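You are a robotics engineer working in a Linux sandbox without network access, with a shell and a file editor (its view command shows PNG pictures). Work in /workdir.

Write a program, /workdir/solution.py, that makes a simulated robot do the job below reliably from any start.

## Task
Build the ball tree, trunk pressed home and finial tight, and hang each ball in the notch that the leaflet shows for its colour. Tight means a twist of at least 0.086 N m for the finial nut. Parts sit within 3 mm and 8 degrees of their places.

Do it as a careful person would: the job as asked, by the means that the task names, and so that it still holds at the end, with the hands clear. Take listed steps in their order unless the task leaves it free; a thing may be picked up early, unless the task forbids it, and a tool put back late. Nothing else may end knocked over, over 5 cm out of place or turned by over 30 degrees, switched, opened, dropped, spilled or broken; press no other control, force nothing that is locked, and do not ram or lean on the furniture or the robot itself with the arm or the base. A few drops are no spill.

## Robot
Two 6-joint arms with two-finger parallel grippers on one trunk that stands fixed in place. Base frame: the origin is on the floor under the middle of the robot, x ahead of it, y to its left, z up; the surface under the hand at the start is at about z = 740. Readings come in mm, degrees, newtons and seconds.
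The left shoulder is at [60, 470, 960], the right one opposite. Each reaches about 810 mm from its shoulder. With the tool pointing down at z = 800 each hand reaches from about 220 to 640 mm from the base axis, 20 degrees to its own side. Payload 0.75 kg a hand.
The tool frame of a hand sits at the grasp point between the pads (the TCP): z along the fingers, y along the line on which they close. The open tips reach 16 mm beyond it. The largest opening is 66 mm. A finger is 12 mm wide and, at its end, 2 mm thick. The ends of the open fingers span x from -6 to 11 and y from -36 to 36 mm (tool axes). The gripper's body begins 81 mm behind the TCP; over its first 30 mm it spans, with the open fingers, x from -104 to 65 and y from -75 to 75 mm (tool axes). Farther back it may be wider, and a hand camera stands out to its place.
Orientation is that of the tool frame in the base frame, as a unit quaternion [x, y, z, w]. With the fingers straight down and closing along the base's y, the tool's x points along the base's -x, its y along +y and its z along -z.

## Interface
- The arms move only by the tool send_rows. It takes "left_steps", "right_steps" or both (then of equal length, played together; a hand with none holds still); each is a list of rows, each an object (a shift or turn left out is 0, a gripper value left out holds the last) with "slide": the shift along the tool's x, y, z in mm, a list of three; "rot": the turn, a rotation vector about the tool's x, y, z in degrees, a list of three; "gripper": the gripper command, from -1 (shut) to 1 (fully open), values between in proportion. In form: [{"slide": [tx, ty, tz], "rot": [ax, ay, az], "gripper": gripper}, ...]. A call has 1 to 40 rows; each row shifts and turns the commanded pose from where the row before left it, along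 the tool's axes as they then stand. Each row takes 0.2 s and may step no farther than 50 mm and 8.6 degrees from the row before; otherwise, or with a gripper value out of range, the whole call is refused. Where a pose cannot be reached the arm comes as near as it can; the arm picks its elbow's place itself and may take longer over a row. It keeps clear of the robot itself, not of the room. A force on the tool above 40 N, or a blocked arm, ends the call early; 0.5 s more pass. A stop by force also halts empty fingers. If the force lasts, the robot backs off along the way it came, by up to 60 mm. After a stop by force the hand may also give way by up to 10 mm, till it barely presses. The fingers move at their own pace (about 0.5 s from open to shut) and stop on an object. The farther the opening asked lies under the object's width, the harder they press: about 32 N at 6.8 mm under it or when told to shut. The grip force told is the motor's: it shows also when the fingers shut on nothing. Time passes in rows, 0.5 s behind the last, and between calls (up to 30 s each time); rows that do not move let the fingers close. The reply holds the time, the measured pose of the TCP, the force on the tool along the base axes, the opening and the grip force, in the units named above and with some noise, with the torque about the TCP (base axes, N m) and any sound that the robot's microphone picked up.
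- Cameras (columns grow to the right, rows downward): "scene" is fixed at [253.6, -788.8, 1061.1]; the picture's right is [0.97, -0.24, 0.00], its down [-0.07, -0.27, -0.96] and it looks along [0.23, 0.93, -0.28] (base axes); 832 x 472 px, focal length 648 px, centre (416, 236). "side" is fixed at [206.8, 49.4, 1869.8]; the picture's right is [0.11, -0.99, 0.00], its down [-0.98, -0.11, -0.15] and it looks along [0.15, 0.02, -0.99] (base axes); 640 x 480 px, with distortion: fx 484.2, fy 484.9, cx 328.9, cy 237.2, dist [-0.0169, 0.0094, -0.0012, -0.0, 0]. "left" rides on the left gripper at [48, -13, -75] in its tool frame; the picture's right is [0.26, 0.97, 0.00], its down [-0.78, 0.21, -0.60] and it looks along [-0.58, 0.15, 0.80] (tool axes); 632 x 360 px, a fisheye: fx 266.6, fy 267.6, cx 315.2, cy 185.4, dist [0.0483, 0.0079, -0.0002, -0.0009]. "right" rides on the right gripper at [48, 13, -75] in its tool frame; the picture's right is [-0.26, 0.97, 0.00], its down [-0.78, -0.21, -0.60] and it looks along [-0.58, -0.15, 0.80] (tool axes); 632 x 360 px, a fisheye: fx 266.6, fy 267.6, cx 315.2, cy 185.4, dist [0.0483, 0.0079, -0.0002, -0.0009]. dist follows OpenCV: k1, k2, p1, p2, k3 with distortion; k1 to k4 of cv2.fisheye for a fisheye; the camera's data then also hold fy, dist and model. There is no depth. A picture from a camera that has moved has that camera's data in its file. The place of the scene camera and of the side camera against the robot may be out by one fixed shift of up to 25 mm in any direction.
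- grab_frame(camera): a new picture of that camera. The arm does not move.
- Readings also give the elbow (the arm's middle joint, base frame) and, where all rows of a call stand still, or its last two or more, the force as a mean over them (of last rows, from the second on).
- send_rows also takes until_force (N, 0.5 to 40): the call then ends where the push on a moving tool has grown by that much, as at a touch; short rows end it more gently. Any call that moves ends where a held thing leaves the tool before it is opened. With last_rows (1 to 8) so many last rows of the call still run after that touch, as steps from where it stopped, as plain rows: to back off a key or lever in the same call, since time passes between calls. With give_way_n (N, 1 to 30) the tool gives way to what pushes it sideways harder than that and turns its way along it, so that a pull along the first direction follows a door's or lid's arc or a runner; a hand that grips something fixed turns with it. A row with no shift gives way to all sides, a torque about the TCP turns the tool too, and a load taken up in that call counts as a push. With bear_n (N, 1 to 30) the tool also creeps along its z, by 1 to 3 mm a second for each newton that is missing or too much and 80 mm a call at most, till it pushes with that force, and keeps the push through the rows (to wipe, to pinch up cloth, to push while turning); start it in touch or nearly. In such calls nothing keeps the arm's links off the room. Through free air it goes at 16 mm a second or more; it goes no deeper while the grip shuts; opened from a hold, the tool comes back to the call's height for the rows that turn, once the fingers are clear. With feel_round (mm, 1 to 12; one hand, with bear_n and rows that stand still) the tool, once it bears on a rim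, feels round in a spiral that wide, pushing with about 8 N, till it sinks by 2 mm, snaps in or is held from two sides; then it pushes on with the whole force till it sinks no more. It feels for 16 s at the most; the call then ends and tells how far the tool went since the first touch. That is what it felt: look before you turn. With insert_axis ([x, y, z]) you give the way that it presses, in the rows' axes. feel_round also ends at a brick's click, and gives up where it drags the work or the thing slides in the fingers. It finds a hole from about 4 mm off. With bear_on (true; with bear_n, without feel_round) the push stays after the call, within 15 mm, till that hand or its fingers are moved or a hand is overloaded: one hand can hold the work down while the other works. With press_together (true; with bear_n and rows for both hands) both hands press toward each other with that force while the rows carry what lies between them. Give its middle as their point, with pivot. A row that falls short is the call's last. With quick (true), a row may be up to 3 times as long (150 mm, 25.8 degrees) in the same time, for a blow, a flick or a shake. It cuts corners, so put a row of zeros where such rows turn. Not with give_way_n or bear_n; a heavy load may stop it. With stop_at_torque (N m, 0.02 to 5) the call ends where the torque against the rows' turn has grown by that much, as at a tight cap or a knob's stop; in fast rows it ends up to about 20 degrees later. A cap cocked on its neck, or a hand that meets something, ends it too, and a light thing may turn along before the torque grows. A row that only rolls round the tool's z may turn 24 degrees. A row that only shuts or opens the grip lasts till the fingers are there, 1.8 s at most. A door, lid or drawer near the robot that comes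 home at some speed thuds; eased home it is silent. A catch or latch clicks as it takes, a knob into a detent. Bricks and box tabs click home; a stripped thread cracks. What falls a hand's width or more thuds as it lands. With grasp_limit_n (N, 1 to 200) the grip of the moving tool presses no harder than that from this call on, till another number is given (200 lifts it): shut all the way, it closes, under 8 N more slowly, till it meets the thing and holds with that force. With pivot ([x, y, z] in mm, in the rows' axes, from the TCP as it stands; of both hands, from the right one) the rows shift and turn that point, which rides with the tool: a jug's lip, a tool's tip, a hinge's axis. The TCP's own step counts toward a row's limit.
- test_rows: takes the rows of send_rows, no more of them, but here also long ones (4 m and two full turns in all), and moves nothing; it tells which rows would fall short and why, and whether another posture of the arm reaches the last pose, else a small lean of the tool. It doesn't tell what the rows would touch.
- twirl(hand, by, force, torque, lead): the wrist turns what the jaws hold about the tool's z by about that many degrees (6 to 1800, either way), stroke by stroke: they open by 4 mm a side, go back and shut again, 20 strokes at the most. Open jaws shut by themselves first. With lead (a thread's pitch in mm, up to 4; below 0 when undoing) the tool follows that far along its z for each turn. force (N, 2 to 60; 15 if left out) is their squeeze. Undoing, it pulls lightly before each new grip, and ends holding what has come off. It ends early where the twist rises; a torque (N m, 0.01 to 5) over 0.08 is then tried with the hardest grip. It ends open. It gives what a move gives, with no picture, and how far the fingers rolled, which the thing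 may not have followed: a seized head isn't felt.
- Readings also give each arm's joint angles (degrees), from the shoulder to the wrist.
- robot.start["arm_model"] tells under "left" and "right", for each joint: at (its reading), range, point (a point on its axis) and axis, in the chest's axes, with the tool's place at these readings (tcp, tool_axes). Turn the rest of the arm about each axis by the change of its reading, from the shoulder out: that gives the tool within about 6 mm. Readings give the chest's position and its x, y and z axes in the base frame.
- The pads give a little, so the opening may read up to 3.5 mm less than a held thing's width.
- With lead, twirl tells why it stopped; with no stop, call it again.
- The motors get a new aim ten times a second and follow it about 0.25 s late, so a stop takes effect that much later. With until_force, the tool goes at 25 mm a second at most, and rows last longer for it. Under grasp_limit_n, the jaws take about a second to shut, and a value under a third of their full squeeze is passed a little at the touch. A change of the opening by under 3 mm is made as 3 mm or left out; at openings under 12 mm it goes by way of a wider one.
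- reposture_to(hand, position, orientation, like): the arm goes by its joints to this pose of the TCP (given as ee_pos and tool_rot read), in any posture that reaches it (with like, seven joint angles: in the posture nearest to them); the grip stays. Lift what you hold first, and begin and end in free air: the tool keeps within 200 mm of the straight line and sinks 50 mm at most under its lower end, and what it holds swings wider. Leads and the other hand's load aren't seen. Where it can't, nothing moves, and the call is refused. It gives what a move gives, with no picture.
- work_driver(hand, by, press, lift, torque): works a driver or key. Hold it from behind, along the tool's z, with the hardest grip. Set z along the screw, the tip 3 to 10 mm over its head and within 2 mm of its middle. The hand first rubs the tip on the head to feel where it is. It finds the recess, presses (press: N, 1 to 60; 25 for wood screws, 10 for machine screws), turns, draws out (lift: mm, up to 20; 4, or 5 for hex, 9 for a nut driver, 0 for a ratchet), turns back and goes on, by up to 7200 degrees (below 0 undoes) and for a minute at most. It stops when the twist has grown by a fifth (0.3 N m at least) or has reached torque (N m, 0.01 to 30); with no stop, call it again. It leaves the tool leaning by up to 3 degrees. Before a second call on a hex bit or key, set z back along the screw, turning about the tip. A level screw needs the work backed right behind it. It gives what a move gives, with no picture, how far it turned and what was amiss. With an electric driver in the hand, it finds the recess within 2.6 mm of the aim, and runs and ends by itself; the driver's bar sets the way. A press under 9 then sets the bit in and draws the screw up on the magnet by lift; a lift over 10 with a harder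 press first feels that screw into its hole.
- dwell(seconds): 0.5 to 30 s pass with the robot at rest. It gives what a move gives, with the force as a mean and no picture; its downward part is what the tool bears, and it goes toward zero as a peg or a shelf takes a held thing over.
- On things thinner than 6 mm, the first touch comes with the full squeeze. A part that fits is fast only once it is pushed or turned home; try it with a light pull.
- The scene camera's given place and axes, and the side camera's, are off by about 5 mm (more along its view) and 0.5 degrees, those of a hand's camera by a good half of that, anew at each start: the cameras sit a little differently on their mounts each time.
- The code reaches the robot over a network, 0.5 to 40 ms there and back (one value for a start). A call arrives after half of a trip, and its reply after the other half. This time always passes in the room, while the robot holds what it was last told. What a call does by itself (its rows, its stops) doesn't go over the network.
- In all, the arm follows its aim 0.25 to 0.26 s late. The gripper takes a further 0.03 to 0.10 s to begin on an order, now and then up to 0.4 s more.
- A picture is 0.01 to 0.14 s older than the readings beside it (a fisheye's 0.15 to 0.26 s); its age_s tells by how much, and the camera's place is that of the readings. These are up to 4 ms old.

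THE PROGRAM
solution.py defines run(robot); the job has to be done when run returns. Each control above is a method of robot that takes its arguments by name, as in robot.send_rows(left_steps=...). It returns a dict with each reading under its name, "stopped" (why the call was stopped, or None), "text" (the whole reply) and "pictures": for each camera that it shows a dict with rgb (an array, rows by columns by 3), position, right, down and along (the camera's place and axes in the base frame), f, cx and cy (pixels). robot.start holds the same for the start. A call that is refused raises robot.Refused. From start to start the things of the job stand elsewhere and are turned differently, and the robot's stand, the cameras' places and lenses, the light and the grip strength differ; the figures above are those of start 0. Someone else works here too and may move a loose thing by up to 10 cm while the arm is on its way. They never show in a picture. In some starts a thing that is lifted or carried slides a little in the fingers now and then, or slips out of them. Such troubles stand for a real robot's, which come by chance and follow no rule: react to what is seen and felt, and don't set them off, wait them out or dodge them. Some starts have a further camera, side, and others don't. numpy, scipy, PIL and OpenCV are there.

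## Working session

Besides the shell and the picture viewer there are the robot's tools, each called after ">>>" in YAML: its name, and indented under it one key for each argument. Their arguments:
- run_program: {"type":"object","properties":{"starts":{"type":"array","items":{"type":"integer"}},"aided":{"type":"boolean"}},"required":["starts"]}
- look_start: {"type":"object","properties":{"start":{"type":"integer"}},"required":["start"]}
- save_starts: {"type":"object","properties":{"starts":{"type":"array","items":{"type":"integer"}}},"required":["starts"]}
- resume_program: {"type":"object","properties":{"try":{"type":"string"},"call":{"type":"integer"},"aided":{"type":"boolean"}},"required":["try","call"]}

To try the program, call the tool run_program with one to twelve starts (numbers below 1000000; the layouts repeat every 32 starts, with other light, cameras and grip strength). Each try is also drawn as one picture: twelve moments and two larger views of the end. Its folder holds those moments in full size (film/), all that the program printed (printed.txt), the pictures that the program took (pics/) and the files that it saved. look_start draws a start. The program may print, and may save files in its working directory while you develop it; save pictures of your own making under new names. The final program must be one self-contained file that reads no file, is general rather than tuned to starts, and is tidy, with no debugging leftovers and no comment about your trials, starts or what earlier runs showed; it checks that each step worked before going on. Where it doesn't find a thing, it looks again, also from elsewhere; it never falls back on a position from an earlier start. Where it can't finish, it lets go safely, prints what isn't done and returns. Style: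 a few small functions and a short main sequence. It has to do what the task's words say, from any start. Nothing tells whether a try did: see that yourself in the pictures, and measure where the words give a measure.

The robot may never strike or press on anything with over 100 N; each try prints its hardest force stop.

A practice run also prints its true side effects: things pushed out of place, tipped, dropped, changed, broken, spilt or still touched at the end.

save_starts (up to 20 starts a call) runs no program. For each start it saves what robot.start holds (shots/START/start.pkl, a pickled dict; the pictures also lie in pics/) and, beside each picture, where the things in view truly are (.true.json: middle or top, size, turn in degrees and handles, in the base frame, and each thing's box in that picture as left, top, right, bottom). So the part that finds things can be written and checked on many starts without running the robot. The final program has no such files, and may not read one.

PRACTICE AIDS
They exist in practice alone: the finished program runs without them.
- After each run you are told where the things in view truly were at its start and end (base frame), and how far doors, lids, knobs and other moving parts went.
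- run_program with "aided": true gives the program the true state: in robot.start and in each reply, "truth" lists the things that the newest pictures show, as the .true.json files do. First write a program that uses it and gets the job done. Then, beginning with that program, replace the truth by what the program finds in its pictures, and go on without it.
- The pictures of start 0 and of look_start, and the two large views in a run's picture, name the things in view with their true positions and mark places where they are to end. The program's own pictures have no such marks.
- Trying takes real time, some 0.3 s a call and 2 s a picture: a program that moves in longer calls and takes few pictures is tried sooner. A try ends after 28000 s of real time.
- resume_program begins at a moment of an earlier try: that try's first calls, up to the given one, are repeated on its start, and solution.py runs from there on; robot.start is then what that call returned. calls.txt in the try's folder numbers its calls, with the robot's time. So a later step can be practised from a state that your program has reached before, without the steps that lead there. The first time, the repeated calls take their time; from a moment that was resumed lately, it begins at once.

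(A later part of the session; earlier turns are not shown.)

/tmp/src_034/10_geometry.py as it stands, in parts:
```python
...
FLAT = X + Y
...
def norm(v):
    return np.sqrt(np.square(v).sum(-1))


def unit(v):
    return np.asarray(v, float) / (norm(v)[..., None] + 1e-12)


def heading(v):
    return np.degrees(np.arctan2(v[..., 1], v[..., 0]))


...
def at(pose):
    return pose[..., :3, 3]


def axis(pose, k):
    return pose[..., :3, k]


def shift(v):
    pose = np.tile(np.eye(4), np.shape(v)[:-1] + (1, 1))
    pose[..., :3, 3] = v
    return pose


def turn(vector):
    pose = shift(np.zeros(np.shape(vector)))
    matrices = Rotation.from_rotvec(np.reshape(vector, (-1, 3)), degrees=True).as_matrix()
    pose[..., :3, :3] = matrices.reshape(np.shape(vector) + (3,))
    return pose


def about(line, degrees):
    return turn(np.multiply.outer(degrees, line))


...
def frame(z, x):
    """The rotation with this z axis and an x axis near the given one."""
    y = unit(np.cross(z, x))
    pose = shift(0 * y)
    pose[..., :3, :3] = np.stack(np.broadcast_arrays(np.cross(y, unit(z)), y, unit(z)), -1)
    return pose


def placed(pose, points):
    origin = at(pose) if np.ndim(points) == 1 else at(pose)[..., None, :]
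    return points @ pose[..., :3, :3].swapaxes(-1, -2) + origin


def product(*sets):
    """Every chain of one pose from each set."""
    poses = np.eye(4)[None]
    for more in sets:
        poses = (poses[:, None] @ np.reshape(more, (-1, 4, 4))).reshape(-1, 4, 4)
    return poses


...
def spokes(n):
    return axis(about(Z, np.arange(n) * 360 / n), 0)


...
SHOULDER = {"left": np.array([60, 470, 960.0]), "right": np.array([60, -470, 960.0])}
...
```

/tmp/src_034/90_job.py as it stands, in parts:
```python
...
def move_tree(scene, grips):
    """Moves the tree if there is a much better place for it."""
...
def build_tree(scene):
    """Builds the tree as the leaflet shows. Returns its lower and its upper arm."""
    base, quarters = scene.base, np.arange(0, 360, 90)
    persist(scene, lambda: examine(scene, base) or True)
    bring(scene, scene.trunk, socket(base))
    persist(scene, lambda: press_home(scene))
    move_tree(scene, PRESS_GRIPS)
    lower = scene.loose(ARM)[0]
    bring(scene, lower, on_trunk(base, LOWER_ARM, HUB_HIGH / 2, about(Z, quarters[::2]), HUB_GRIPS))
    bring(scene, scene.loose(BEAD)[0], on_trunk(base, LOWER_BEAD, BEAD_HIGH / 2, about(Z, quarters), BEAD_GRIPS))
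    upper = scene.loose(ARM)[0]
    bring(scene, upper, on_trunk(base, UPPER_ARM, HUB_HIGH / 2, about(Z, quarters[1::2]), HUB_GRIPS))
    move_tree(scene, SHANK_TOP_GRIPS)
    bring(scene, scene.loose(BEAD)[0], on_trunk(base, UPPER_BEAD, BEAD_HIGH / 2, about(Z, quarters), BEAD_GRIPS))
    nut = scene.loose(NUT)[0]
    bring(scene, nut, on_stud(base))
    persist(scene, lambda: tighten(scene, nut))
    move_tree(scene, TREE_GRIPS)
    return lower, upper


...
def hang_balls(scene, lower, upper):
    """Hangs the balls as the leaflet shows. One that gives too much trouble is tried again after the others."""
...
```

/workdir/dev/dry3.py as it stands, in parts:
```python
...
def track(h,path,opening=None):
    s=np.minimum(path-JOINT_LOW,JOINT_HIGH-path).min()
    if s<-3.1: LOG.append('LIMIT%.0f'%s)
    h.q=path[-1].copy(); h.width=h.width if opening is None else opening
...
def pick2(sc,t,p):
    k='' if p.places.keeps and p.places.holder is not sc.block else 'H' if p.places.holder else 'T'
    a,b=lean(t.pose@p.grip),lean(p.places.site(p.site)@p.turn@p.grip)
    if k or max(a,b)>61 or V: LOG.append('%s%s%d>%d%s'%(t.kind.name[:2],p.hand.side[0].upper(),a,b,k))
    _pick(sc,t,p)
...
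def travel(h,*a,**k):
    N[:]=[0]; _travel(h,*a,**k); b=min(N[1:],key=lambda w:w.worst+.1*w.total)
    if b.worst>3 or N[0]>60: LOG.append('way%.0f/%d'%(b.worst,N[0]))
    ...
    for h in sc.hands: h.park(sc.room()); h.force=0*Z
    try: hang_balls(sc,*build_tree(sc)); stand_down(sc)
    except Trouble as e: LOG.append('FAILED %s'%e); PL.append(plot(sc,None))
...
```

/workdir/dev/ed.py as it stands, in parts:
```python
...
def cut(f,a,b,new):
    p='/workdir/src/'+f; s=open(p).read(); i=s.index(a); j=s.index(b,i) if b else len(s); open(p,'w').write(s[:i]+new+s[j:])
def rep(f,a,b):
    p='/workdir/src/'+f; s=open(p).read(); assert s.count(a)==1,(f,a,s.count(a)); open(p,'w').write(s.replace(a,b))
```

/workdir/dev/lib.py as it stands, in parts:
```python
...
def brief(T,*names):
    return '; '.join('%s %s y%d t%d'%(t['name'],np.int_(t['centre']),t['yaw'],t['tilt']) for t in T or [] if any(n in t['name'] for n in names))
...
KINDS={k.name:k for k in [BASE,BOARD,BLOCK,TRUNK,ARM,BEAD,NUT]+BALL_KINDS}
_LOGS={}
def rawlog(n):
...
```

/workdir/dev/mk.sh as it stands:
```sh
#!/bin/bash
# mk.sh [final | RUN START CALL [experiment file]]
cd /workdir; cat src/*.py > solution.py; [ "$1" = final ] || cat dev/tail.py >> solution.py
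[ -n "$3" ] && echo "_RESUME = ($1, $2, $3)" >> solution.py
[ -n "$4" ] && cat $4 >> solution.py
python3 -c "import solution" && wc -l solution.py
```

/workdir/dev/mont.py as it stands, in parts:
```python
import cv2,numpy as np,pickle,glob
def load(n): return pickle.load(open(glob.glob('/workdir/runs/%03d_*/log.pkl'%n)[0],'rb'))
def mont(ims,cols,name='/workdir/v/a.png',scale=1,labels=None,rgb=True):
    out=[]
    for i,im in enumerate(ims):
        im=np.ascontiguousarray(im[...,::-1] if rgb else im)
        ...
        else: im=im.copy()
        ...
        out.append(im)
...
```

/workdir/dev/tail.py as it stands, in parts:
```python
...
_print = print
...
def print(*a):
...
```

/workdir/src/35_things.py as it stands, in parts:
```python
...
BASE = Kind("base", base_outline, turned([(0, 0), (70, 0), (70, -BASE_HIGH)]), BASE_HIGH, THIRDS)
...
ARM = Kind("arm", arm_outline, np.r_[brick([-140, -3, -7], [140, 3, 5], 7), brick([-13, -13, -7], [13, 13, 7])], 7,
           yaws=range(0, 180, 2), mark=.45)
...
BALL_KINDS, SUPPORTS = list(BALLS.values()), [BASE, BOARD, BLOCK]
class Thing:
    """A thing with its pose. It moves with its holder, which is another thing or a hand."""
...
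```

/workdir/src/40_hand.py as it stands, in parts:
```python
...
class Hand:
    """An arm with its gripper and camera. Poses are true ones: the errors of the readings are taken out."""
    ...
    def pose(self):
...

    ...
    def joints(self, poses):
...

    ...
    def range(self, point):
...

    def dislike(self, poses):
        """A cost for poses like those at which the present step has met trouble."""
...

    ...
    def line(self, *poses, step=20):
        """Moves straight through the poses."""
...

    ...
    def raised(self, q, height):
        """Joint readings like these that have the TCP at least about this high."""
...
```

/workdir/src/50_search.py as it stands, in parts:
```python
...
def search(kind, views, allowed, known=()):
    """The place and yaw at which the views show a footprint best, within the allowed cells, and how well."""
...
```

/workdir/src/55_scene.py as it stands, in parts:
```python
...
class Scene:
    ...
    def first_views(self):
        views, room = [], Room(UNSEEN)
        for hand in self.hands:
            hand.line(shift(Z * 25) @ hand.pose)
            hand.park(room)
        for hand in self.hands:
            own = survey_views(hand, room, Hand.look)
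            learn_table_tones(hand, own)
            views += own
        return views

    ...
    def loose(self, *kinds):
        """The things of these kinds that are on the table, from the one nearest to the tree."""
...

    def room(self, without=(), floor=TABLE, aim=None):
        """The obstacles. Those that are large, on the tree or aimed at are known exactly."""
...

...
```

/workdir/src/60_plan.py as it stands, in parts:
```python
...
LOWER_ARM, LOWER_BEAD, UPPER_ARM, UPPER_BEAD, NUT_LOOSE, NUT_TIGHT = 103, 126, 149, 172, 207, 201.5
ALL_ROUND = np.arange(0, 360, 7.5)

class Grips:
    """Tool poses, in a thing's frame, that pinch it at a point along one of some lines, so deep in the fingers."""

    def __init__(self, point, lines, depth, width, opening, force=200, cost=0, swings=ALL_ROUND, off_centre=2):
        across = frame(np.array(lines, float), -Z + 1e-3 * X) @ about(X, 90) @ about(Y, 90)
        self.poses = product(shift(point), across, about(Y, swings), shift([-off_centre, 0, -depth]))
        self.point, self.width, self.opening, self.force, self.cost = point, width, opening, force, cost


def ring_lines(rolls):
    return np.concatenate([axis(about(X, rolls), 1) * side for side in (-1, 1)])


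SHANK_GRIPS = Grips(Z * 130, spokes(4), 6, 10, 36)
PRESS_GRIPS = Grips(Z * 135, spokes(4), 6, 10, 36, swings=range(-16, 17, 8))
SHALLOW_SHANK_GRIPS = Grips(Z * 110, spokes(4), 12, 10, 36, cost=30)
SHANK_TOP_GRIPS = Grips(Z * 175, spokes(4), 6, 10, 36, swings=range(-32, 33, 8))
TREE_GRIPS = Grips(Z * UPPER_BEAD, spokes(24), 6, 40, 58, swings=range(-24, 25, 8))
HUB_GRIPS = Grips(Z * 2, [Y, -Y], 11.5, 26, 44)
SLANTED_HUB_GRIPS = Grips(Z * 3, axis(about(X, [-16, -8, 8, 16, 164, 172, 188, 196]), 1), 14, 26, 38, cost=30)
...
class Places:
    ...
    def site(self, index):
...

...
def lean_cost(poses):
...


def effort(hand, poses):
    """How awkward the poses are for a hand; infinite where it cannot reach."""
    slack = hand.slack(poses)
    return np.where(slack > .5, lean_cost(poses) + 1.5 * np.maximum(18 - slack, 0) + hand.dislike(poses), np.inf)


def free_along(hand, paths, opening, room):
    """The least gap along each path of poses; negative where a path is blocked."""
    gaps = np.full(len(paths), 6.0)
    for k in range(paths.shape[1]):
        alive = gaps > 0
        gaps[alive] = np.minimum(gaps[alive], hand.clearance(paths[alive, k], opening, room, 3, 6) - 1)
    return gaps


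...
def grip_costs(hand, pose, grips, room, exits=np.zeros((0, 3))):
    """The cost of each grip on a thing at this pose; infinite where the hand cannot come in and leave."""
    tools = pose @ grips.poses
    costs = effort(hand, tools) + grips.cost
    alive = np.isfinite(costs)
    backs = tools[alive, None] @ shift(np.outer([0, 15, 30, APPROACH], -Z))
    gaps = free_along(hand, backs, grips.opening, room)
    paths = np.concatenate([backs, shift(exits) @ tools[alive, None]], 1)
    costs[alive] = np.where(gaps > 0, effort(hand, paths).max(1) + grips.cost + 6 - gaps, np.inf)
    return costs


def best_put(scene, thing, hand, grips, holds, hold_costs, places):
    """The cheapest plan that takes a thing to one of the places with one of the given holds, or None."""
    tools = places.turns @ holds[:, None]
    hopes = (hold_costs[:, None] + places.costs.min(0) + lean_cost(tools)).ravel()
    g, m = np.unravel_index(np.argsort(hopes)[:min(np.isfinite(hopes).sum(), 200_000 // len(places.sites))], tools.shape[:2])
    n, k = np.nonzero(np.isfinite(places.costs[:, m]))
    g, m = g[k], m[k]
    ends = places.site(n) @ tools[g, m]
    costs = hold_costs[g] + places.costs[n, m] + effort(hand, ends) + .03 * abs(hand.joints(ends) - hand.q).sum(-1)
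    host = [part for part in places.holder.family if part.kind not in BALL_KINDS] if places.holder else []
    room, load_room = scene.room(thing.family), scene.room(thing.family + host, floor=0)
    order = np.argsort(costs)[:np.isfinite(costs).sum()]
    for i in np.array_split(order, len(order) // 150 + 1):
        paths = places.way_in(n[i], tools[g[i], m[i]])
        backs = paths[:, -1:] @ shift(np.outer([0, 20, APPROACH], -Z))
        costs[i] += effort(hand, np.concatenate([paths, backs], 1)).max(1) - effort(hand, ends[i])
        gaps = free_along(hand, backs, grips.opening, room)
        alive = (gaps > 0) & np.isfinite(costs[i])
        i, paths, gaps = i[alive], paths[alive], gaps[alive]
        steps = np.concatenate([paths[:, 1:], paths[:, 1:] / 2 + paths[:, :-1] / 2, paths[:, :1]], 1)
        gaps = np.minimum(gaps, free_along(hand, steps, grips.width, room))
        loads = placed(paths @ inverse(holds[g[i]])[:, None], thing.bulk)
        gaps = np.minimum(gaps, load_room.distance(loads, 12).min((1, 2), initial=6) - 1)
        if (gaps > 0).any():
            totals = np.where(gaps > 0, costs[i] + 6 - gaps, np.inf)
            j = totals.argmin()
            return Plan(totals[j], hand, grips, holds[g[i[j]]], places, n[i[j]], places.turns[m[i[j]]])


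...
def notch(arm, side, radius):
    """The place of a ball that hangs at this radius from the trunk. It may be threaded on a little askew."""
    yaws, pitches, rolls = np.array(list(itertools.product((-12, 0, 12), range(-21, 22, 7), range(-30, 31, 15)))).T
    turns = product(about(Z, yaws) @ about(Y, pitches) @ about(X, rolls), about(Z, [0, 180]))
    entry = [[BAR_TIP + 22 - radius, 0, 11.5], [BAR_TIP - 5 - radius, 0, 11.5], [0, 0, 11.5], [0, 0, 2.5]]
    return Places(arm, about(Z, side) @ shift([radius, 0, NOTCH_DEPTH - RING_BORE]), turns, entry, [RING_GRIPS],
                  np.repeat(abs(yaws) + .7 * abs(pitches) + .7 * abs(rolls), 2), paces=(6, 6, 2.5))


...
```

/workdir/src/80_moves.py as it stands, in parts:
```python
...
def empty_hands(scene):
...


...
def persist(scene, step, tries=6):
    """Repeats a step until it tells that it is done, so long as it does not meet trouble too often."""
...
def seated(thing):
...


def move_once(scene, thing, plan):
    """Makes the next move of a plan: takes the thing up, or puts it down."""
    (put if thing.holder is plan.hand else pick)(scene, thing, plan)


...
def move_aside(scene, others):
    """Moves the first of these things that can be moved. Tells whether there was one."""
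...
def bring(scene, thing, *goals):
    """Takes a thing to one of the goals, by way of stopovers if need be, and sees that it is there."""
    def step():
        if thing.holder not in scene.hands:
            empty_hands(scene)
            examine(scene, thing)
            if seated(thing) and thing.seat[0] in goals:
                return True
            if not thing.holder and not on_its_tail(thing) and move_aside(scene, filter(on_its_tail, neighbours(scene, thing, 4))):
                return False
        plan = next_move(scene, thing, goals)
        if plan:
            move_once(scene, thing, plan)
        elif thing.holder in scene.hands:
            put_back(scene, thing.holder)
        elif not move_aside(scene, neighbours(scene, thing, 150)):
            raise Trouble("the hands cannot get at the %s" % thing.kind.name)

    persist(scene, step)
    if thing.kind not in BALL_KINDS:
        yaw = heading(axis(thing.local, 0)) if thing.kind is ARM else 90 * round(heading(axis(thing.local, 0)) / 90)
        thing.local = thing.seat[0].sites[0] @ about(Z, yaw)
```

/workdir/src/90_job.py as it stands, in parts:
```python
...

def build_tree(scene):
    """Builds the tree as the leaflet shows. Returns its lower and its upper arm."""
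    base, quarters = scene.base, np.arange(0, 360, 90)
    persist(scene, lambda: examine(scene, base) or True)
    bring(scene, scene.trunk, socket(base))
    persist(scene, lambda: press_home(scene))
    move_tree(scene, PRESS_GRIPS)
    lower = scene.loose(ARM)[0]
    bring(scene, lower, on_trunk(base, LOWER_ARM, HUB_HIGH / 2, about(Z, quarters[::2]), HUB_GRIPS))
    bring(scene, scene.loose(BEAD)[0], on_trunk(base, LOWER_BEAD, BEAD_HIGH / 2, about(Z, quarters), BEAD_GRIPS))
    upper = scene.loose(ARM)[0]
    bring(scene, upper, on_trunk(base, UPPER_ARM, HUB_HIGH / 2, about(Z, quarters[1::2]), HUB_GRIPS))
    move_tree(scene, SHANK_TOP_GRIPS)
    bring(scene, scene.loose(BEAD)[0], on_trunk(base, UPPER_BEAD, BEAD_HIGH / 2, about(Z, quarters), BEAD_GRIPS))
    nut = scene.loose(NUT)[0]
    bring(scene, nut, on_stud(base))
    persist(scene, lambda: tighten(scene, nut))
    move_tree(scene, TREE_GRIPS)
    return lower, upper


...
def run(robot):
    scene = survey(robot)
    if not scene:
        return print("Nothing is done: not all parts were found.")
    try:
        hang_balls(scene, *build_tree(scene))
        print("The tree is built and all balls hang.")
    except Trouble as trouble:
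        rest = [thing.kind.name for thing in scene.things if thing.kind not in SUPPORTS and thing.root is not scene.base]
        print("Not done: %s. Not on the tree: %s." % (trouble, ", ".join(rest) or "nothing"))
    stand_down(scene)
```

```bash
cd /workdir; cat > dev/hung.py <<'E'
import sys; sys.path.insert(0,'/workdir/dev')
from lib import *
import lib,re
out=[]
for d in sorted(glob.glob('/workdir/runs/%s_start*'%sys.argv[1])):
    n=(int(d.split('/')[-1][:3]),int(d.split('start')[1])); L=rawlog(n); lib._LOGS.clear(); T={}
    st=[k['state'] for name,k,r in L if name=='note' and 'state' in k]
    if not st: continue
    st=st[-1]; fr=[r['truth'] for name,k,r in L if name=='grab_frame' and r.get('truth')][-4:]
    H=[Thing(KINDS[k],loc) for k,_,loc,_ in st['things']]
    for t,(_,ho,_,_) in zip(H,st['things']):
        if isinstance(ho,int): t.holder=H[ho]
    row=[]
    for t in H:
        if t.kind in BALL_KINDS and t.holder:
            U=[u for f in fr[::-1] for u in f]; c=placed(t.pose,-27*Z)
            u=min([u for u in U if u['name']==t.kind.name],key=lambda u:norm(u['centre']-c)//15,default=None); a=min([u for u in U if 'notched' in u['name']],key=lambda u:abs(u['centre'][2]-at(t.holder.pose)[2])//15)
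            if not u or norm(u['centre']-c)>20: continue
            o=placed(about(Z,-a['yaw']),np.array(u['centre'])-a['centre']); w=lambda y:(y+90)%180-90
            row.append('%+.0f,%+.0f,%+.0f y%+d(%+d) t%d(%d)'%(abs(o[0])-(70 if abs(o[0])<96 else 122),o[1],o[2]+38,w(u['yaw']-a['yaw']),w(heading(axis(t.local,0))),u['tilt'],t.tilt))
    print(n[1],' | '.join(row))
E
python dev/hung.py 035; python dev/hung.py 034
```

```text
0 -1,+1,+0 y-1(-3) t2(1) | -1,+1,+0 y-1(-1) t6(5) | -1,-2,+0 y+0(+0) t5(4) | -0,+1,+0 y+2(+5) t3(1) | +0,-1,+0 y-10(-15) t5(7) | +0,-1,+0 y+0(+0) t4(4)
12 +0,+2,+0 y-1(+0) t4(4) | -0,-0,+0 y-12(-13) t3(2) | -1,+2,+0 y+0(+0) t4(4) | -1,+1,+0 y-1(+0) t1(0) | +1,-0,+0 y-1(+3) t1(2) | +1,+1,+0 y+0(+0) t2(2) | +0,-2,+0 y+2(+4) t3(2) | -0,-1,+0 y+0(+1) t1(0)
14 -0,-1,+0 y+0(+0) t3(3) | +0,-1,+2 y+0(+1) t10(8) | -1,+1,+0 y+0(+0) t0(0) | -2,+2,+0 y+0(-1) t2(2) | +1,+1,+0 y+0(+2) t2(2) | -1,+2,+0 y+8(+7) t1(1) | -1,-0,+0 y-1(+0) t0(0) | +0,+0,+0 y+4(+4) t2(1)
17 -0,+0,+0 y+1(+3) t2(1) | +1,+1,+0 y-11(-11) t4(3) | -2,+3,+0 y+1(-1) t5(5) | +1,+0,+0 y-1(-1) t1(0) | +1,+0,+0 y+16(+13) t2(2) | +1,+1,+0 y+0(+0) t3(1) | -0,+1,+1 y+0(-1) t9(7) | -2,+0,+0 y+0(+0) t0(0)
3 -2,-2,+0 y+2(+2) t5(2) | +1,-2,-0 y-12(-14) t3(2) | -1,+2,+0 y-9(+1) t5(2) | -1,-2,-0 y+1(-9) t1(2) | -0,-3,+0 y-1(+2) t5(5) | -1,-1,-0 y+0(+0) t2(0) | -1,-2,+0 y-1(-3) t5(5) | +1,+1,-0 y+0(-1) t0(0)
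4 -1,-0,+0 y+1(+3) t2(1) | +1,+1,+0 y+0(+0) t2(3) | -1,-1,+0 y+0(-2) t2(2) | -1,+1,+0 y-2(+1) t1(0) | -1,+0,+0 y+0(-2) t2(1) | -1,+0,+0 y+0(+2) t1(1) | -2,+2,+0 y-1(-2) t5(4) | -0,+1,+0 y-1(-3) t3(3)
9 -1,+0,+0 y+0(+3) t0(0) | +1,-0,+0 y+0(+0) t0(0) | -0,+1,+0 y+0(+0) t3(3) | +0,-1,+0 y+0(+0) t3(1) | -1,-2,+0 y+5(+3) t5(3) | +2,+2,+0 y-2(-1) t7(7) | -1,+0,+0 y+0(-1) t0(1) | +1,+1,+0 y+1(+0) t3(4)
0 -2,-0,+0 y+1(+2) t2(3) | +2,-1,+0 y+1(+2) t1(1) | -0,+3,+0 y+1(+0) t5(5) | -2,+0,+0 y+1(-1) t1(1) | +0,+2,+0 y+2(+1) t5(5) | +1,-1,+0 y-19(-19) t3(0)
1 +0,-2,+0 y+1(+0) t3(3) | -0,+2,+0 y-3(-4) t5(4) | +0,+1,+0 y+3(+4) t3(3) | -1,-0,+0 y-1(+0) t1(2) | +0,+0,+0 y+13(+13) t1(1) | -1,-0,+0 y-1(-1) t1(1) | -1,+0,+0 y+0(+0) t1(1) | +1,-0,+0 y-18(-18) t0(1)
13 -1,+2,+0 y-2(-4) t4(1) | -1,+0,+0 y+1(-2) t1(1) | -2,+2,+0 y-1(+1) t5(5) | +1,-0,+0 y+0(+1) t4(3) | -1,+3,+0 y-1(+0) t6(4) | -1,-3,+0 y-1(-2) t6(3) | -2,-2,+0 y+0(-2) t5(4) | -1,+1,+0 y+1(-2) t2(1)
17 -2,-4,+0 y-4(+0) t2(4) | -0,+9,+0 y-3(+1) t2(1) | -8,-7,+0 y-20(-7) t5(1) | -1,+1,+0 y+1(+0) t3(1)
2 -1,-0,+0 y+0(-1) t0(1) | -1,+2,+0 y+0(+1) t5(2) | -1,-0,+0 y+1(+0) t1(1) | -1,+1,+0 y-2(+2) t4(2) | -1,-2,+0 y-1(-2) t6(2) | +0,+1,+0 y+0(+1) t1(0) | -1,+0,+0 y+1(+2) t1(1) | -1,+3,+0 y+0(-1) t6(5)
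23 -0,+0,+0 y+1(+0) t1(0) | -1,+0,+0 y+0(+0) t0(0) | -1,+1,+0 y-2(-2) t5(5) | -2,+2,+0 y-1(+0) t3(2) | -1,-2,+0 y+0(+2) t3(2) | +1,+1,+0 y+1(+2) t1(1) | -1,-1,+0 y-5(-4) t3(3) | -1,-0,+0 y-1(+1) t0(0)
3 -1,-2,+0 y+1(+6) t5(3) | +0,-1,-0 y+0(+0) t0(0) | +1,+1,+0 y-1(-4) t1(0) | -1,-2,+0 y+0(+4) t3(2) | +0,-1,-0 y-1(+3) t3(2) | -1,-3,+0 y+0(-2) t3(2)
5 -2,+2,+0 y+0(+2) t5(5) | -2,-1,+0 y+1(+0) t1(0) | -1,+0,+0 y+0(+2) t0(1) | -1,+1,+0 y+1(+2) t3(3) | +1,-1,+0 y+1(+2) t3(2) | -1,+2,+0 y+1(-2) t3(3) | -2,+1,+0 y+0(+0) t2(2) | +0,-0,+0 y-1(+0) t0(0)
```

```bash
cd /workdir; cat > /tmp/q.py <<'E'
import sys; sys.path.insert(0,'/workdir/dev')
from lib import *
import re,collections
R=collections.defaultdict(list); Yw=collections.defaultdict(list)
for f in sorted(glob.glob('/workdir/runs/03[45]_start*/out.txt')):
    put=None
    for l in open(f):
        m=re.search(r'PUT \w+ ball .* to arm .* x(-?\d+) z\((-?\d+)>(\d+)\)',l)
        if m: put=list(map(float,m.groups()))
        elif 'PUT' in l or 'Trouble' in l: put=None
        m=re.search(r'examined \w+ ball true\S+ y(-?\d+) t(\d+)',l)
        if m and put:
            x,h,t=put; z=np.sin(np.radians(t)); roll=np.degrees(np.arcsin(z*np.sin(np.radians(h-x)))); pitch=np.degrees(np.arcsin(z*np.cos(np.radians(h-x))))
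            R[int(round(abs(roll)/15)*15),int(round(abs(pitch)/7)*7)].append((int(m.group(2)),int((float(m.group(1))-x+90)%180-90))); put=None
for k in sorted(R): print('roll,pitch',k,'tilt',sorted(a for a,b in R[k]),'dyaw',sorted(b for a,b in R[k]))
E
python /tmp/q.py; grep -n -i "notch" /workdir/start0/pics/000_left.json | head -3
```

```text
roll,pitch (0, 0) tilt [0, 0, 0, 0, 0, 0, 0, 0, 0, 0, 0, 0, 0, 1, 1, 1, 1, 1, 1, 1, 1, 1, 1, 1, 1, 1, 1, 1, 1, 1, 1, 1, 2, 2, 2, 2, 2, 2, 2, 2, 2, 2, 2, 2, 2, 2, 2, 3, 3, 3, 3, 3, 3, 3, 3, 3, 3, 3, 3, 3, 3, 3, 3, 3, 3, 3, 3, 3, 4, 4, 4, 4, 4, 4, 4, 4, 5, 5, 5, 5, 5, 5, 5, 5, 6, 6, 6, 6, 6, 6, 6, 7] dyaw [-20, -19, -5, -2, -2, -2, -2, -2, -1, -1, -1, -1, -1, -1, -1, -1, -1, -1, -1, -1, -1, -1, -1, -1, -1, 0, 0, 0, 0, 0, 0, 0, 0, 0, 0, 0, 0, 0, 0, 0, 0, 0, 0, 0, 0, 0, 0, 0, 0, 0, 0, 0, 0, 0, 0, 1, 1, 1, 1, 1, 1, 1, 1, 1, 1, 1, 1, 1, 1, 1, 1, 1, 1, 1, 1, 1, 1, 1, 1, 1, 1, 2, 2, 2, 2, 2, 2, 3, 3, 3, 12, 19]
roll,pitch (0, 7) tilt [1, 1, 1, 2, 3, 4, 5, 5, 6] dyaw [-4, -2, -2, 0, 1, 1, 1, 1, 2]
roll,pitch (0, 14) tilt [2] dyaw [0]
roll,pitch (0, 21) tilt [2] dyaw [4]
roll,pitch (15, 0) tilt [2, 5, 5, 7, 9, 11] dyaw [-2, -1, 0, 0, 0, 4]
roll,pitch (15, 7) tilt [5] dyaw [-1]
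roll,pitch (15, 14) tilt [5] dyaw [6]
roll,pitch (15, 21) tilt [5] dyaw [2]
roll,pitch (30, 21) tilt [1] dyaw [7]
```

```bash
cd /workdir; cat > /tmp/e.py <<'E'
import sys; sys.path.insert(0,'/workdir/dev')
from ed import *
rep('55_scene.py','''            hand.line(shift(Z * 25) @ hand.pose)
''','''            hand.track(np.linspace(hand.q, hand.raised(hand.q, 1000), 5))
''')
rep('60_plan.py','itertools.product((-12, 0, 12), range(-21, 22, 7), range(-30, 31, 15))','itertools.product((-5, 0, 5), range(-21, 22, 7), range(-30, 31, 10))')
rep('60_plan.py','np.repeat(abs(yaws) + .7 * abs(pitches) + .7 * abs(rolls), 2)','np.repeat(3 * abs(yaws) + .7 * abs(pitches) + 1.3 * abs(rolls), 2)')
rep('80_moves.py','''def move_once(''','''def askew(ball):
    """By how many degrees a ball hangs tilted or turned in its notch."""
    return max(ball.tilt, abs((heading(axis(ball.local, 0)) + 90) % 180 - 90))


def move_once(''')
rep('80_moves.py','''    """Takes a thing to one of the goals, by way of stopovers if need be, and sees that it is there."""
    def step():
''','''    """Takes a thing to one of the goals, by way of stopovers if need be, and sees that it is there.

    A ball that hangs askew is hung anew, but not endlessly.
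    """
    limits = iter([6.5, 7, 8] if thing.kind in BALL_KINDS else [])

    def step():
''')
rep('80_moves.py','''            if seated(thing) and thing.seat[0] in goals:
''','''            if seated(thing) and thing.seat[0] in goals and askew(thing) < next(limits, np.inf):
''')
rep('90_job.py','''def build_tree(scene):''','''def fetch_far_balls(scene):
    """Brings in the balls that only the left hand can reach, and only with its arm low where the tree will stand."""
    left, right = scene.hands
    for ball in scene.loose(*BALL_KINDS):
        if left.range(ball.middle) > 640 and right.range(ball.middle) > 700:
            with contextlib.suppress(Trouble):
                persist(scene, lambda: empty_hands(scene) and (move_aside(scene, [ball]) or True), 2)


def build_tree(scene):''')
rep('90_job.py','''    try:
        hang_balls(scene, *build_tree(scene))
''','''    try:
        fetch_far_balls(scene)
        hang_balls(scene, *build_tree(scene))
''')
rep('../dev/dry3.py','try: hang_balls','try: fetch_far_balls(sc); LOG.append("|"); hang_balls')
E
python /tmp/e.py
cat > /tmp/x.py <<'E'
def _EXPERIMENT(sc):
    h = sc.hands[0]; h.marks = []; home = h.pose; goal = shift([26, 316, -10]) @ home @ about(Z, 0); tr = Hand.track
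    for name, target, k in (('slow', goal, 2), ('back', home, 2), ('fast', goal, 1), ('back', home, 1), ('fast', goal, 1)):
        Hand.track = lambda s, path, o=None: tr(s, np.concatenate([np.linspace(a, b, k + 1)[1:] for a, b in zip(path, path[1:])]), o)
        try: h.travel(target, sc.room()); r = 'ok'
        except Trouble as e: r = 'STOP'
        _print(name, k, r, at(h.pose) - at(target), h.force, h.q)
        if r != 'ok':
            h.line(shift(Z * 40) @ h.pose, step=5)
E
dev/mk.sh 35 12 551 /tmp/x.py
```

```text
2223 solution.py
```

>>> resume_program:
  try: "035_start12"
  call: 551
  aided: true

```text
start 12: the program ran to its end; ended at 872 s after 8 calls; force stops 3, the hardest at 40 N; side effects: bt trunk is still touched; picture: runs/036_start12/film.png
truly, at the start (base frame, mm): tree base middle [529.0, 180.0, 754.0], turned -30.0 degrees; notched arm middle [676.0, 474.0, 747.0], turned 86.0 degrees; green bead middle [295.0, 576.0, 756.0], turned -134.0 degrees; red ball middle [374.0, -203.0, 782.0], turned 29.0 degrees; red ball middle [353.0, -132.0, 782.0], turned 10.0 degrees; cream ball middle [461.0, -86.0, 790.0], turned 0.0 degrees; cream ball middle [491.0, -232.0, 782.0], turned -132.0 degrees; notched arm middle [423.0, 475.0, 747.0], turned 6.0 degrees; green bead middle [474.0, 364.0, 756.0], turned -39.0 degrees; blue ball middle [389.0, 237.0, 782.0], turned 111.0 degrees; blue ball middle [355.0, 87.0, 782.0], turned 100.0 degrees; yellow ball middle [357.0, 156.0, 782.0], turned 102.0 degrees; yellow ball middle [641.0, -20.0, 757.0], turned 12.0 degrees; tree trunk middle [476.0, 576.0, 856.0], turned -80.0 degrees; finial nut middle [321.0, 297.0, 753.0], turned 69.0 degrees; ball board middle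 [432.0, -49.0, 750.0], turned -93.0 degrees
truly, at the end (base frame, mm): tree base middle [476.0, 171.0, 816.0], turned 14.0 degrees; notched arm middle [477.0, 162.0, 979.0], turned 100.0 degrees; green bead middle [295.0, 576.0, 756.0], turned -134.0 degrees; red ball middle [374.0, -203.0, 782.0], turned 29.0 degrees; red ball middle [353.0, -132.0, 782.0], turned 10.0 degrees; cream ball middle [461.0, -86.0, 790.0], turned 0.0 degrees; cream ball middle [491.0, -232.0, 782.0], turned -132.0 degrees; notched arm middle [477.0, 165.0, 933.0], turned -168.0 degrees; green bead middle [477.0, 163.0, 956.0], turned -78.0 degrees; blue ball middle [389.0, 237.0, 782.0], turned 111.0 degrees; blue ball middle [322.0, 136.0, 758.0], turned 14.0 degrees; yellow ball middle [344.0, 219.0, 756.0], turned -76.0 degrees; yellow ball middle [641.0, -20.0, 757.0], turned 12.0 degrees; tree trunk middle [477.0, 165.0, 920.0], turned -168.0 degrees; finial nut middle [321.0, 297.0, 753.0], turned 69.0 degrees; ball board middle [432.0, -49.0, 750.0], turned -93.0 degrees
slow 2 STOP [   2.  -254.5  -12.4] [ -9.4   6.6 -12.7] [-31.   40.1  48.9  -4.2  98.  -41.8]
back 2 ok [ -3.3  -5.1 -14.8] [ 19.7 -16.5  -8.3] [-38.9  41.   45.6  -3.9  96.9 -49.3]
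fast 1 STOP [ -30.6 -344.    -5.8] [ -9.9   7.1 -12.1] [-44.1  41.2  46.    4.9  92.7 -44.4]
back 1 ok [  3.5  -0.5 -22.4] [ 28.8 -23.1  -5.3] [-38.1  42.2  45.   -4.   96.9 -49.1]
fast 1 STOP [ -11.  -280.8   -3.6] [-12.    6.5 -12.8] [-34.1  42.4  43.1  -4.3 102.3 -44.2]
```

```bash
cd /workdir; rm -rf runs/036*/pics; cat > /tmp/q.py <<'E'
import sys; sys.path.insert(0,'/workdir/dev')
from lib import *
import lib
D=[]
for d in sorted(glob.glob('/workdir/runs/03[45]_start*')):
    n=(int(d.split('/')[-1][:3]),int(d.split('start')[1])); L=rawlog(n); lib._LOGS.clear(); held={}
    for name,k,r in L[1:]:
        if name=='note':
            if 'state' in k: held={t[1]:t[0] for t in k['state']['things']}
            continue
        if name=='send_rows' and not r['stopped']:
            s='left' if 'left_steps' in k else 'right'; j=r[s+'_joint angles']; f=np.array(r[s+'_contact_force'])
            if len(k[s+'_steps'])>5: D.append((n[1]+100*(n[0]-34),s=='left',held.get(s)=='base',j[3],j[1],norm(f),f[2]))
D=np.array(D); pickle.dump(D,open('/tmp/ph.pk','wb'))
for b in (0,1):
    print('tree' if b else 'other')
    for lo,hi in ((0,35),(35,40),(40,45),(45,52),(52,60),(60,75),(75,100),(100,180)):
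        m=(D[:,2]==b)&(D[:,3]>=lo)&(D[:,3]<hi)
        if m.any(): print('  q3',lo,hi,m.sum(),np.percentile(D[m,5],[50,90,99,100]))
print([(int(s),int(np.percentile(D[(D[:,0]==s)&(D[:,3]<60)&(D[:,1]==1),5],90))) for s in np.unique(D[:,0]) if ((D[:,0]==s)&(D[:,3]<60)&(D[:,1]==1)).any()])
E
python /tmp/q.py; grep -h STOP runs/03[45]_*/out.txt | grep force | wc -l
```

```text
other
  q3 0 35 23 [12.4 13.9 14.8 14.9]
  q3 35 40 39 [ 8.2 12.9 13.3 13.4]
  q3 40 45 46 [10.1 12.7 13.8 14.3]
  q3 45 52 125 [ 4.6 11.8 13.2 13.9]
  q3 52 60 182 [ 8.9 11.3 12.7 13.4]
  q3 60 75 518 [ 4.8  9.4 11.1 11.7]
  q3 75 100 1026 [ 3.7  7.3  8.8 10.1]
  q3 100 180 1284 [ 3.7  5.8  6.8 15.3]
tree
  q3 0 35 2 [12.3 19.  20.5 20.7]
  q3 35 40 5 [ 8.7 18.8 19.6 19.6]
  q3 40 45 2 [2.6 3.1 3.2 3.2]
  q3 45 52 2 [ 7.6 11.6 12.5 12.6]
  q3 52 60 3 [ 3.2 19.1 22.7 23.1]
  q3 60 75 23 [ 3.4 15.9 21.5 23. ]
  q3 75 100 61 [ 3.4 14.4 15.2 15.2]
  q3 100 180 14 [ 2.7 11.4 13.3 13.4]
[(0, 11), (1, 11), (2, 11), (3, 12), (5, 10), (13, 10), (17, 11), (23, 12), (100, 12), (103, 13), (104, 11), (109, 11), (112, 12), (114, 10), (117, 10)]
9
```

```bash
cd /workdir; ls runs/036_start12 runs/036_start12/film; cat runs/036_start12/calls.txt | tail -9 | cut -c1-200; cat > /tmp/q.py <<'E'
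import sys; sys.path.insert(0,'/workdir/dev')
from lib import *
for name,k,r in rawlog((36,12)):
    if name=='send_rows': print(len(k['left_steps']),r['time'],r['left_ee_pos'],r['left_joint angles'],r['left_contact_force'],r['left_torque'],(r['stopped'] or '')[:20],brief(r.get('truth'),'base'))
E
python /tmp/q.py
```

```text
runs/036_start12:
calls.txt
film
film.png
log.pk
out.txt
printed.txt
solution.py

runs/036_start12/film:
00_0s.png
01_25s.png
02_67s.png
03_96s.png
04_125s.png
05_192s.png
06_281s.png
07_348s.png
08_438s.png
09_542s.png
10_747s.png
11_872s.png
551 851.8 s grab_frame
552 854.9 s send_rows
553 858.9 s send_rows
554 861.3 s send_rows
555 863.7 s send_rows
556 866.0 s send_rows
557 868.0 s send_rows
558 869.9 s send_rows
559 872.2 s send_rows
37 854.9 [493.5, 193.1, 958.4] [31.0, 40.1, 0.0, 48.9, 4.1, 98.0, 41.7] [-9.4, 6.6, -12.7] [-0.13, -0.18, -0.06] stopped in row 12 (l tree base [489 204 763] y15 t4
17 858.9 [491.5, 187.9, 1007.5] [31.6, 41.2, 0.0, 37.5, 4.2, 107.4, 42.3] [-12.5, 7.8, -14.1] [-0.17, -0.04, -0.08]  tree base [490 195 812] y15 t3
9 861.3 [462.8, 127.0, 965.8] [38.9, 41.0, 0.0, 45.7, 4.0, 96.8, 49.2] [19.7, -16.5, -8.3] [-0.1, 0.08, -0.05]  tree base [468 132 770] y14 t3
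21 863.7 [461.5, 105.0, 962.6] [44.1, 41.1, 0.0, 46.0, -4.9, 92.7, 44.5] [-9.9, 7.1, -12.1] [-0.31, 0.07, -0.09] stopped in row 7 (le tree base [483 115 767] y5 t7
9 866.0 [458.3, 100.6, 1013.6] [44.5, 42.0, 0.0, 34.6, -4.7, 101.6, 43.1] [-11.6, 10.4, -16.0] [-0.2, -0.04, 0.04]  tree base [453 108 815] y5 t4
7 868.0 [469.7, 131.6, 958.3] [38.0, 42.2, 0.0, 45.0, 4.1, 96.8, 49.1] [28.8, -23.1, -5.3] [-0.02, -0.11, -0.01]  tree base [463 135 757] y15 t2
19 869.9 [480.8, 167.1, 967.2] [34.1, 42.4, 0.0, 43.1, 4.3, 102.3, 44.1] [-12.0, 6.5, -12.8] [-0.21, -0.12, -0.07] stopped in row 6 (le tree base [479 179 766] y14 t4
9 872.2 [478.8, 163.6, 1018.3] [34.5, 45.6, 0.0, 27.3, 4.7, 114.0, 44.5] [-11.6, 7.9, -14.1] [-0.15, -0.11, -0.03]  tree base [476 171 816] y14 t3
```

View /workdir/runs/036_start12/film.png

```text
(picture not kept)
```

```bash
cd /workdir; cat > /tmp/q.py <<'E'
import sys; sys.path.insert(0,'/workdir/dev')
from lib import *
import lib
D=[]
for d in sorted(glob.glob('/workdir/runs/03[456]_start*')):
    n=(int(d.split('/')[-1][:3]),int(d.split('start')[1])); L=rawlog(n); lib._LOGS.clear(); held={}; last=L[0][2]
    for name,k,r in L[1:]:
        if name=='note':
            if 'state' in k: held={t[1]:t[0] for t in k['state']['things']}
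            continue
        if name=='send_rows' and not r['stopped']:
            s='left' if 'left_steps' in k else 'right'; j=np.array(r[s+'_joint angles']); dj=j-last[s+'_joint angles']; f=np.array(r[s+'_contact_force']); u=unit((np.array(r[s+'_ee_pos'])-SHOULDER[s])*FLAT)
            D.append((n[1]+100*(n[0]-34),held.get(s)=='base',j[3],j[1],dj[1],dj[3],f@u,f[2],len(k[s+'_steps'])))
        if 'left_joint angles' in r: last=r
D=np.array(D)
for b in (0,1):
  for lo,hi in ((0,42),(42,52),(52,65)):
    for a in (-1,1):
      for c in (-1,1):
        m=(D[:,1]==b)&(D[:,2]>=lo)&(D[:,2]<hi)&(D[:,4]*a>.3)&(D[:,5]*c>.3)&(D[:,8]<14)
        if m.any(): print('tree' if b else '-','q3',lo,hi,'dq2',a,'dq3',c,m.sum(),'rad',np.percentile(D[m,6],[0,50,100]),'z',np.median(D[m,7]))
E
python /tmp/q.py
```

```text
- q3 0 42 dq2 -1 dq3 -1 16 rad [-12.7   1.2  15.3] z -3.1500000000000004
- q3 0 42 dq2 -1 dq3 1 21 rad [ 9.4 13.2 16.1] z 1.2
- q3 0 42 dq2 1 dq3 -1 138 rad [-15.6 -12.3   6.3] z -2.1
- q3 0 42 dq2 1 dq3 1 1 rad [0.4 0.4 0.4] z 1.6
- q3 42 52 dq2 -1 dq3 -1 33 rad [-1.8  0.4 12.6] z -3.2
- q3 42 52 dq2 -1 dq3 1 112 rad [ 5.8 12.5 15.5] z 0.15000000000000002
- q3 42 52 dq2 1 dq3 -1 222 rad [-14.3 -11.1   3.6] z 0.1
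- q3 42 52 dq2 1 dq3 1 24 rad [-3.3  1.1 10.9] z 1.95
- q3 52 65 dq2 -1 dq3 -1 68 rad [-10.    0.3   3.6] z -3.2
- q3 52 65 dq2 -1 dq3 1 344 rad [ 0.9 10.6 13.4] z -0.4
- q3 52 65 dq2 1 dq3 -1 321 rad [-12.3  -9.4   1.1] z 0.3
- q3 52 65 dq2 1 dq3 1 57 rad [-6.5  0.9  5.5] z 2.0
tree q3 0 42 dq2 -1 dq3 -1 3 rad [-0.2  0.6  2.6] z -3.1
tree q3 0 42 dq2 -1 dq3 1 3 rad [22.5 22.8 28. ] z -6.5
tree q3 0 42 dq2 1 dq3 -1 4 rad [-17.  -12.3  -3. ] z -11.55
tree q3 0 42 dq2 1 dq3 1 1 rad [1.5 1.5 1.5] z -5.7
tree q3 42 52 dq2 -1 dq3 -1 2 rad [-1.6 -1.  -0.3] z -2.5
tree q3 52 65 dq2 -1 dq3 -1 7 rad [-1.3  0.1  2.1] z -3.2
tree q3 52 65 dq2 -1 dq3 1 2 rad [15.  17.8 20.6] z -9.95
tree q3 52 65 dq2 1 dq3 -1 1 rad [1.9 1.9 1.9] z 2.5
```

```bash
cd /workdir; cat > /tmp/e.py <<'E'
import sys; sys.path.insert(0,'/workdir/dev')
from ed import *
cut('60_plan.py','class Grips:','def ring_lines','''class Grips:
    """Tool poses, in a thing's frame, that pinch it at a point along one of some lines, so deep in the fingers.

    A heavy thing needs the elbow bent: in a stretched arm its friction reads as a force, which stops the move.
    """

    def __init__(self, point, lines, depth, width, opening, force=200, cost=0, swings=ALL_ROUND, off_centre=2, bend=0):
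        across = frame(np.array(lines, float), -Z + 1e-3 * X) @ about(X, 90) @ about(Y, 90)
        self.poses = product(shift(point), across, about(Y, swings), shift([-off_centre, 0, -depth]))
        self.point, self.width, self.opening, self.force, self.cost, self.bend = point, width, opening, force, cost, bend


''')
rep('60_plan.py','''SHANK_TOP_GRIPS = Grips(Z * 175, spokes(4), 6, 10, 36, swings=range(-32, 33, 8))
TREE_GRIPS = Grips(Z * UPPER_BEAD, spokes(24), 6, 40, 58, swings=range(-24, 25, 8))
''','''BARE_TREE_GRIPS = Grips(Z * 135, spokes(4), 6, 10, 36, swings=range(-32, 33, 8), bend=72)
HALF_TREE_GRIPS = Grips(Z * 175, spokes(4), 6, 10, 36, swings=range(-32, 33, 8), bend=72)
TREE_GRIPS = Grips(Z * UPPER_BEAD, spokes(24), 6, 40, 58, swings=range(-24, 25, 8), bend=72)
''')
cut('60_plan.py','def effort(','def free_along','''def effort(hand, poses, grips):
    """How awkward the poses are for a hand; infinite where it cannot reach."""
    slack, stretch = hand.slack(poses), np.maximum(grips.bend - hand.joints(poses)[..., 2], 0)
    costs = lean_cost(poses) + 1.5 * np.maximum(18 - slack, 0) + 1.5 * stretch + hand.dislike(poses)
    return np.where(slack > .5, costs, np.inf)


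''')
rep('60_plan.py','costs = effort(hand, tools) + grips.cost','costs = effort(hand, tools, grips)')
rep('60_plan.py','effort(hand, paths).max(1) + grips.cost','effort(hand, paths, grips).max(1) + grips.cost')
rep('60_plan.py','''    costs = hold_costs[g] + places.costs[n, m] + effort(hand, ends) + .03 * abs(hand.joints(ends) - hand.q).sum(-1)
''','''    efforts = effort(hand, ends, grips)
    costs = hold_costs[g] + places.costs[n, m] + efforts + .03 * abs(hand.joints(ends) - hand.q).sum(-1)
''')
rep('60_plan.py','effort(hand, np.concatenate([paths, backs], 1)).max(1) - effort(hand, ends[i])','effort(hand, np.concatenate([paths, backs], 1), grips).max(1) - efforts[i]')
rep('90_job.py','move_tree(scene, PRESS_GRIPS)','move_tree(scene, BARE_TREE_GRIPS)')
rep('90_job.py','move_tree(scene, SHANK_TOP_GRIPS)','move_tree(scene, HALF_TREE_GRIPS)')
rep('../dev/dry3.py',"    if k or max(a,b)>61 or V:","    if t.kind is BASE: k+='q%d'%min(p.hand.joints(t.pose@p.grip)[2],p.hand.joints(p.places.site(p.site)@p.turn@p.grip)[2])\n    if p.places.holder and p.places.holder.kind is ARM and p.places.costs[0,np.argmin(norm((p.places.turns-p.turn).reshape(-1,16)))]>12: k+='~%d/%d'%((heading(axis(p.turn,0))+90)%180-90,abs(np.degrees(np.arcsin(p.turn[1,2]))))\n    if k or max(a,b)>61 or V:")
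E
python /tmp/e.py;  (timeout 575 python dev/dry3.py "range(0,11)" > /tmp/a0.txt 2>&1 & timeout 575 python dev/dry3.py "range(11,22)" > /tmp/a1.txt 2>&1; wait); cat /tmp/a0.txt /tmp/a1.txt | sed -E 's/baL([0-9]*)>[0-9]*Tq/B\1q/g; s/fiL[0-9]*>[0-9]*T /f/g; s/way[-0-9/]* //g' | cut -c1-300
```

```text
0 blL39>39T yeL54>54T | B8q74 B16q76 fffB0q77 reR15>15T reR38>46H crL22>22T crL48>47H crR61>48H yeR37>37T 89s
1 crL26>26T blL40>40T | B16q72 arL8>8T B8q77 fffreR22>22H reR0>0H blL16>26~0/10 yeR39>38H yeR49>46H 94s
2 yeL26>26H | B0q94 B0q90 reL0>0H ffB0q107 reR0>0H blL15>15H blL2>2T blL42>53H crR0>0H crR7>7H 123s
3 | B32q68 B32q65 fffB0q78 blR0>0T blR0>0T yeR0>0T 61s
4 | B0q79 B0q83 ffblR7>7H crR37>37T crL38>55H 44s
5 | B0q92 B0q75 fB0q75 blR39>63H crR0>0H yeR38>46H 47s
6 blL33>33H | B15q77 B0q90 fffreR29>29T crR0>0H yeR0>0H 75s
11 | B0q106 B0q102 fcrR0>0H 33s
12 yeR45>45T | B16q73 arL16>16T B16q73 ffreR0>0H crR0>0H yeR42>53H 60s
13 | B0q92 B0q88 ffblR16>16H reR34>34T reR42>53H reR0>0H blL40>17~0/10 peek crR2>2T crR51>46H 80s
14 | B0q80 B0q90 ffblL39>17~0/10 crR44>54H yeR49>48H 37s
15 yeL30>30H | B0q99 B0q91 ffblR0>0H crR24>69H 60s
16 yeR38>46H | B24q74 B8q78 fffB8q78 blR15>15H crL54>33~0/0 peek 52s
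17 | B0q87 B0q83 fffreR0>0H reL21>24~0/9 crR5>5T crR43>46H peek yeR0>0T 67s
18 yeL30>30H | B7q78 B7q78 fffreR30>30H peek peek 47s
19 yeL33>33T | B31q65 B31q76 ffreR0>0T blR0>0T crR21>21T yeR0>0T 80s
20 | B0q101 B0q97 freL36>24~0/9 blR15>15H 40s
```

```bash
cd /workdir; dev/mk.sh; rm -rf runs/036*
```

```text
2219 solution.py
```

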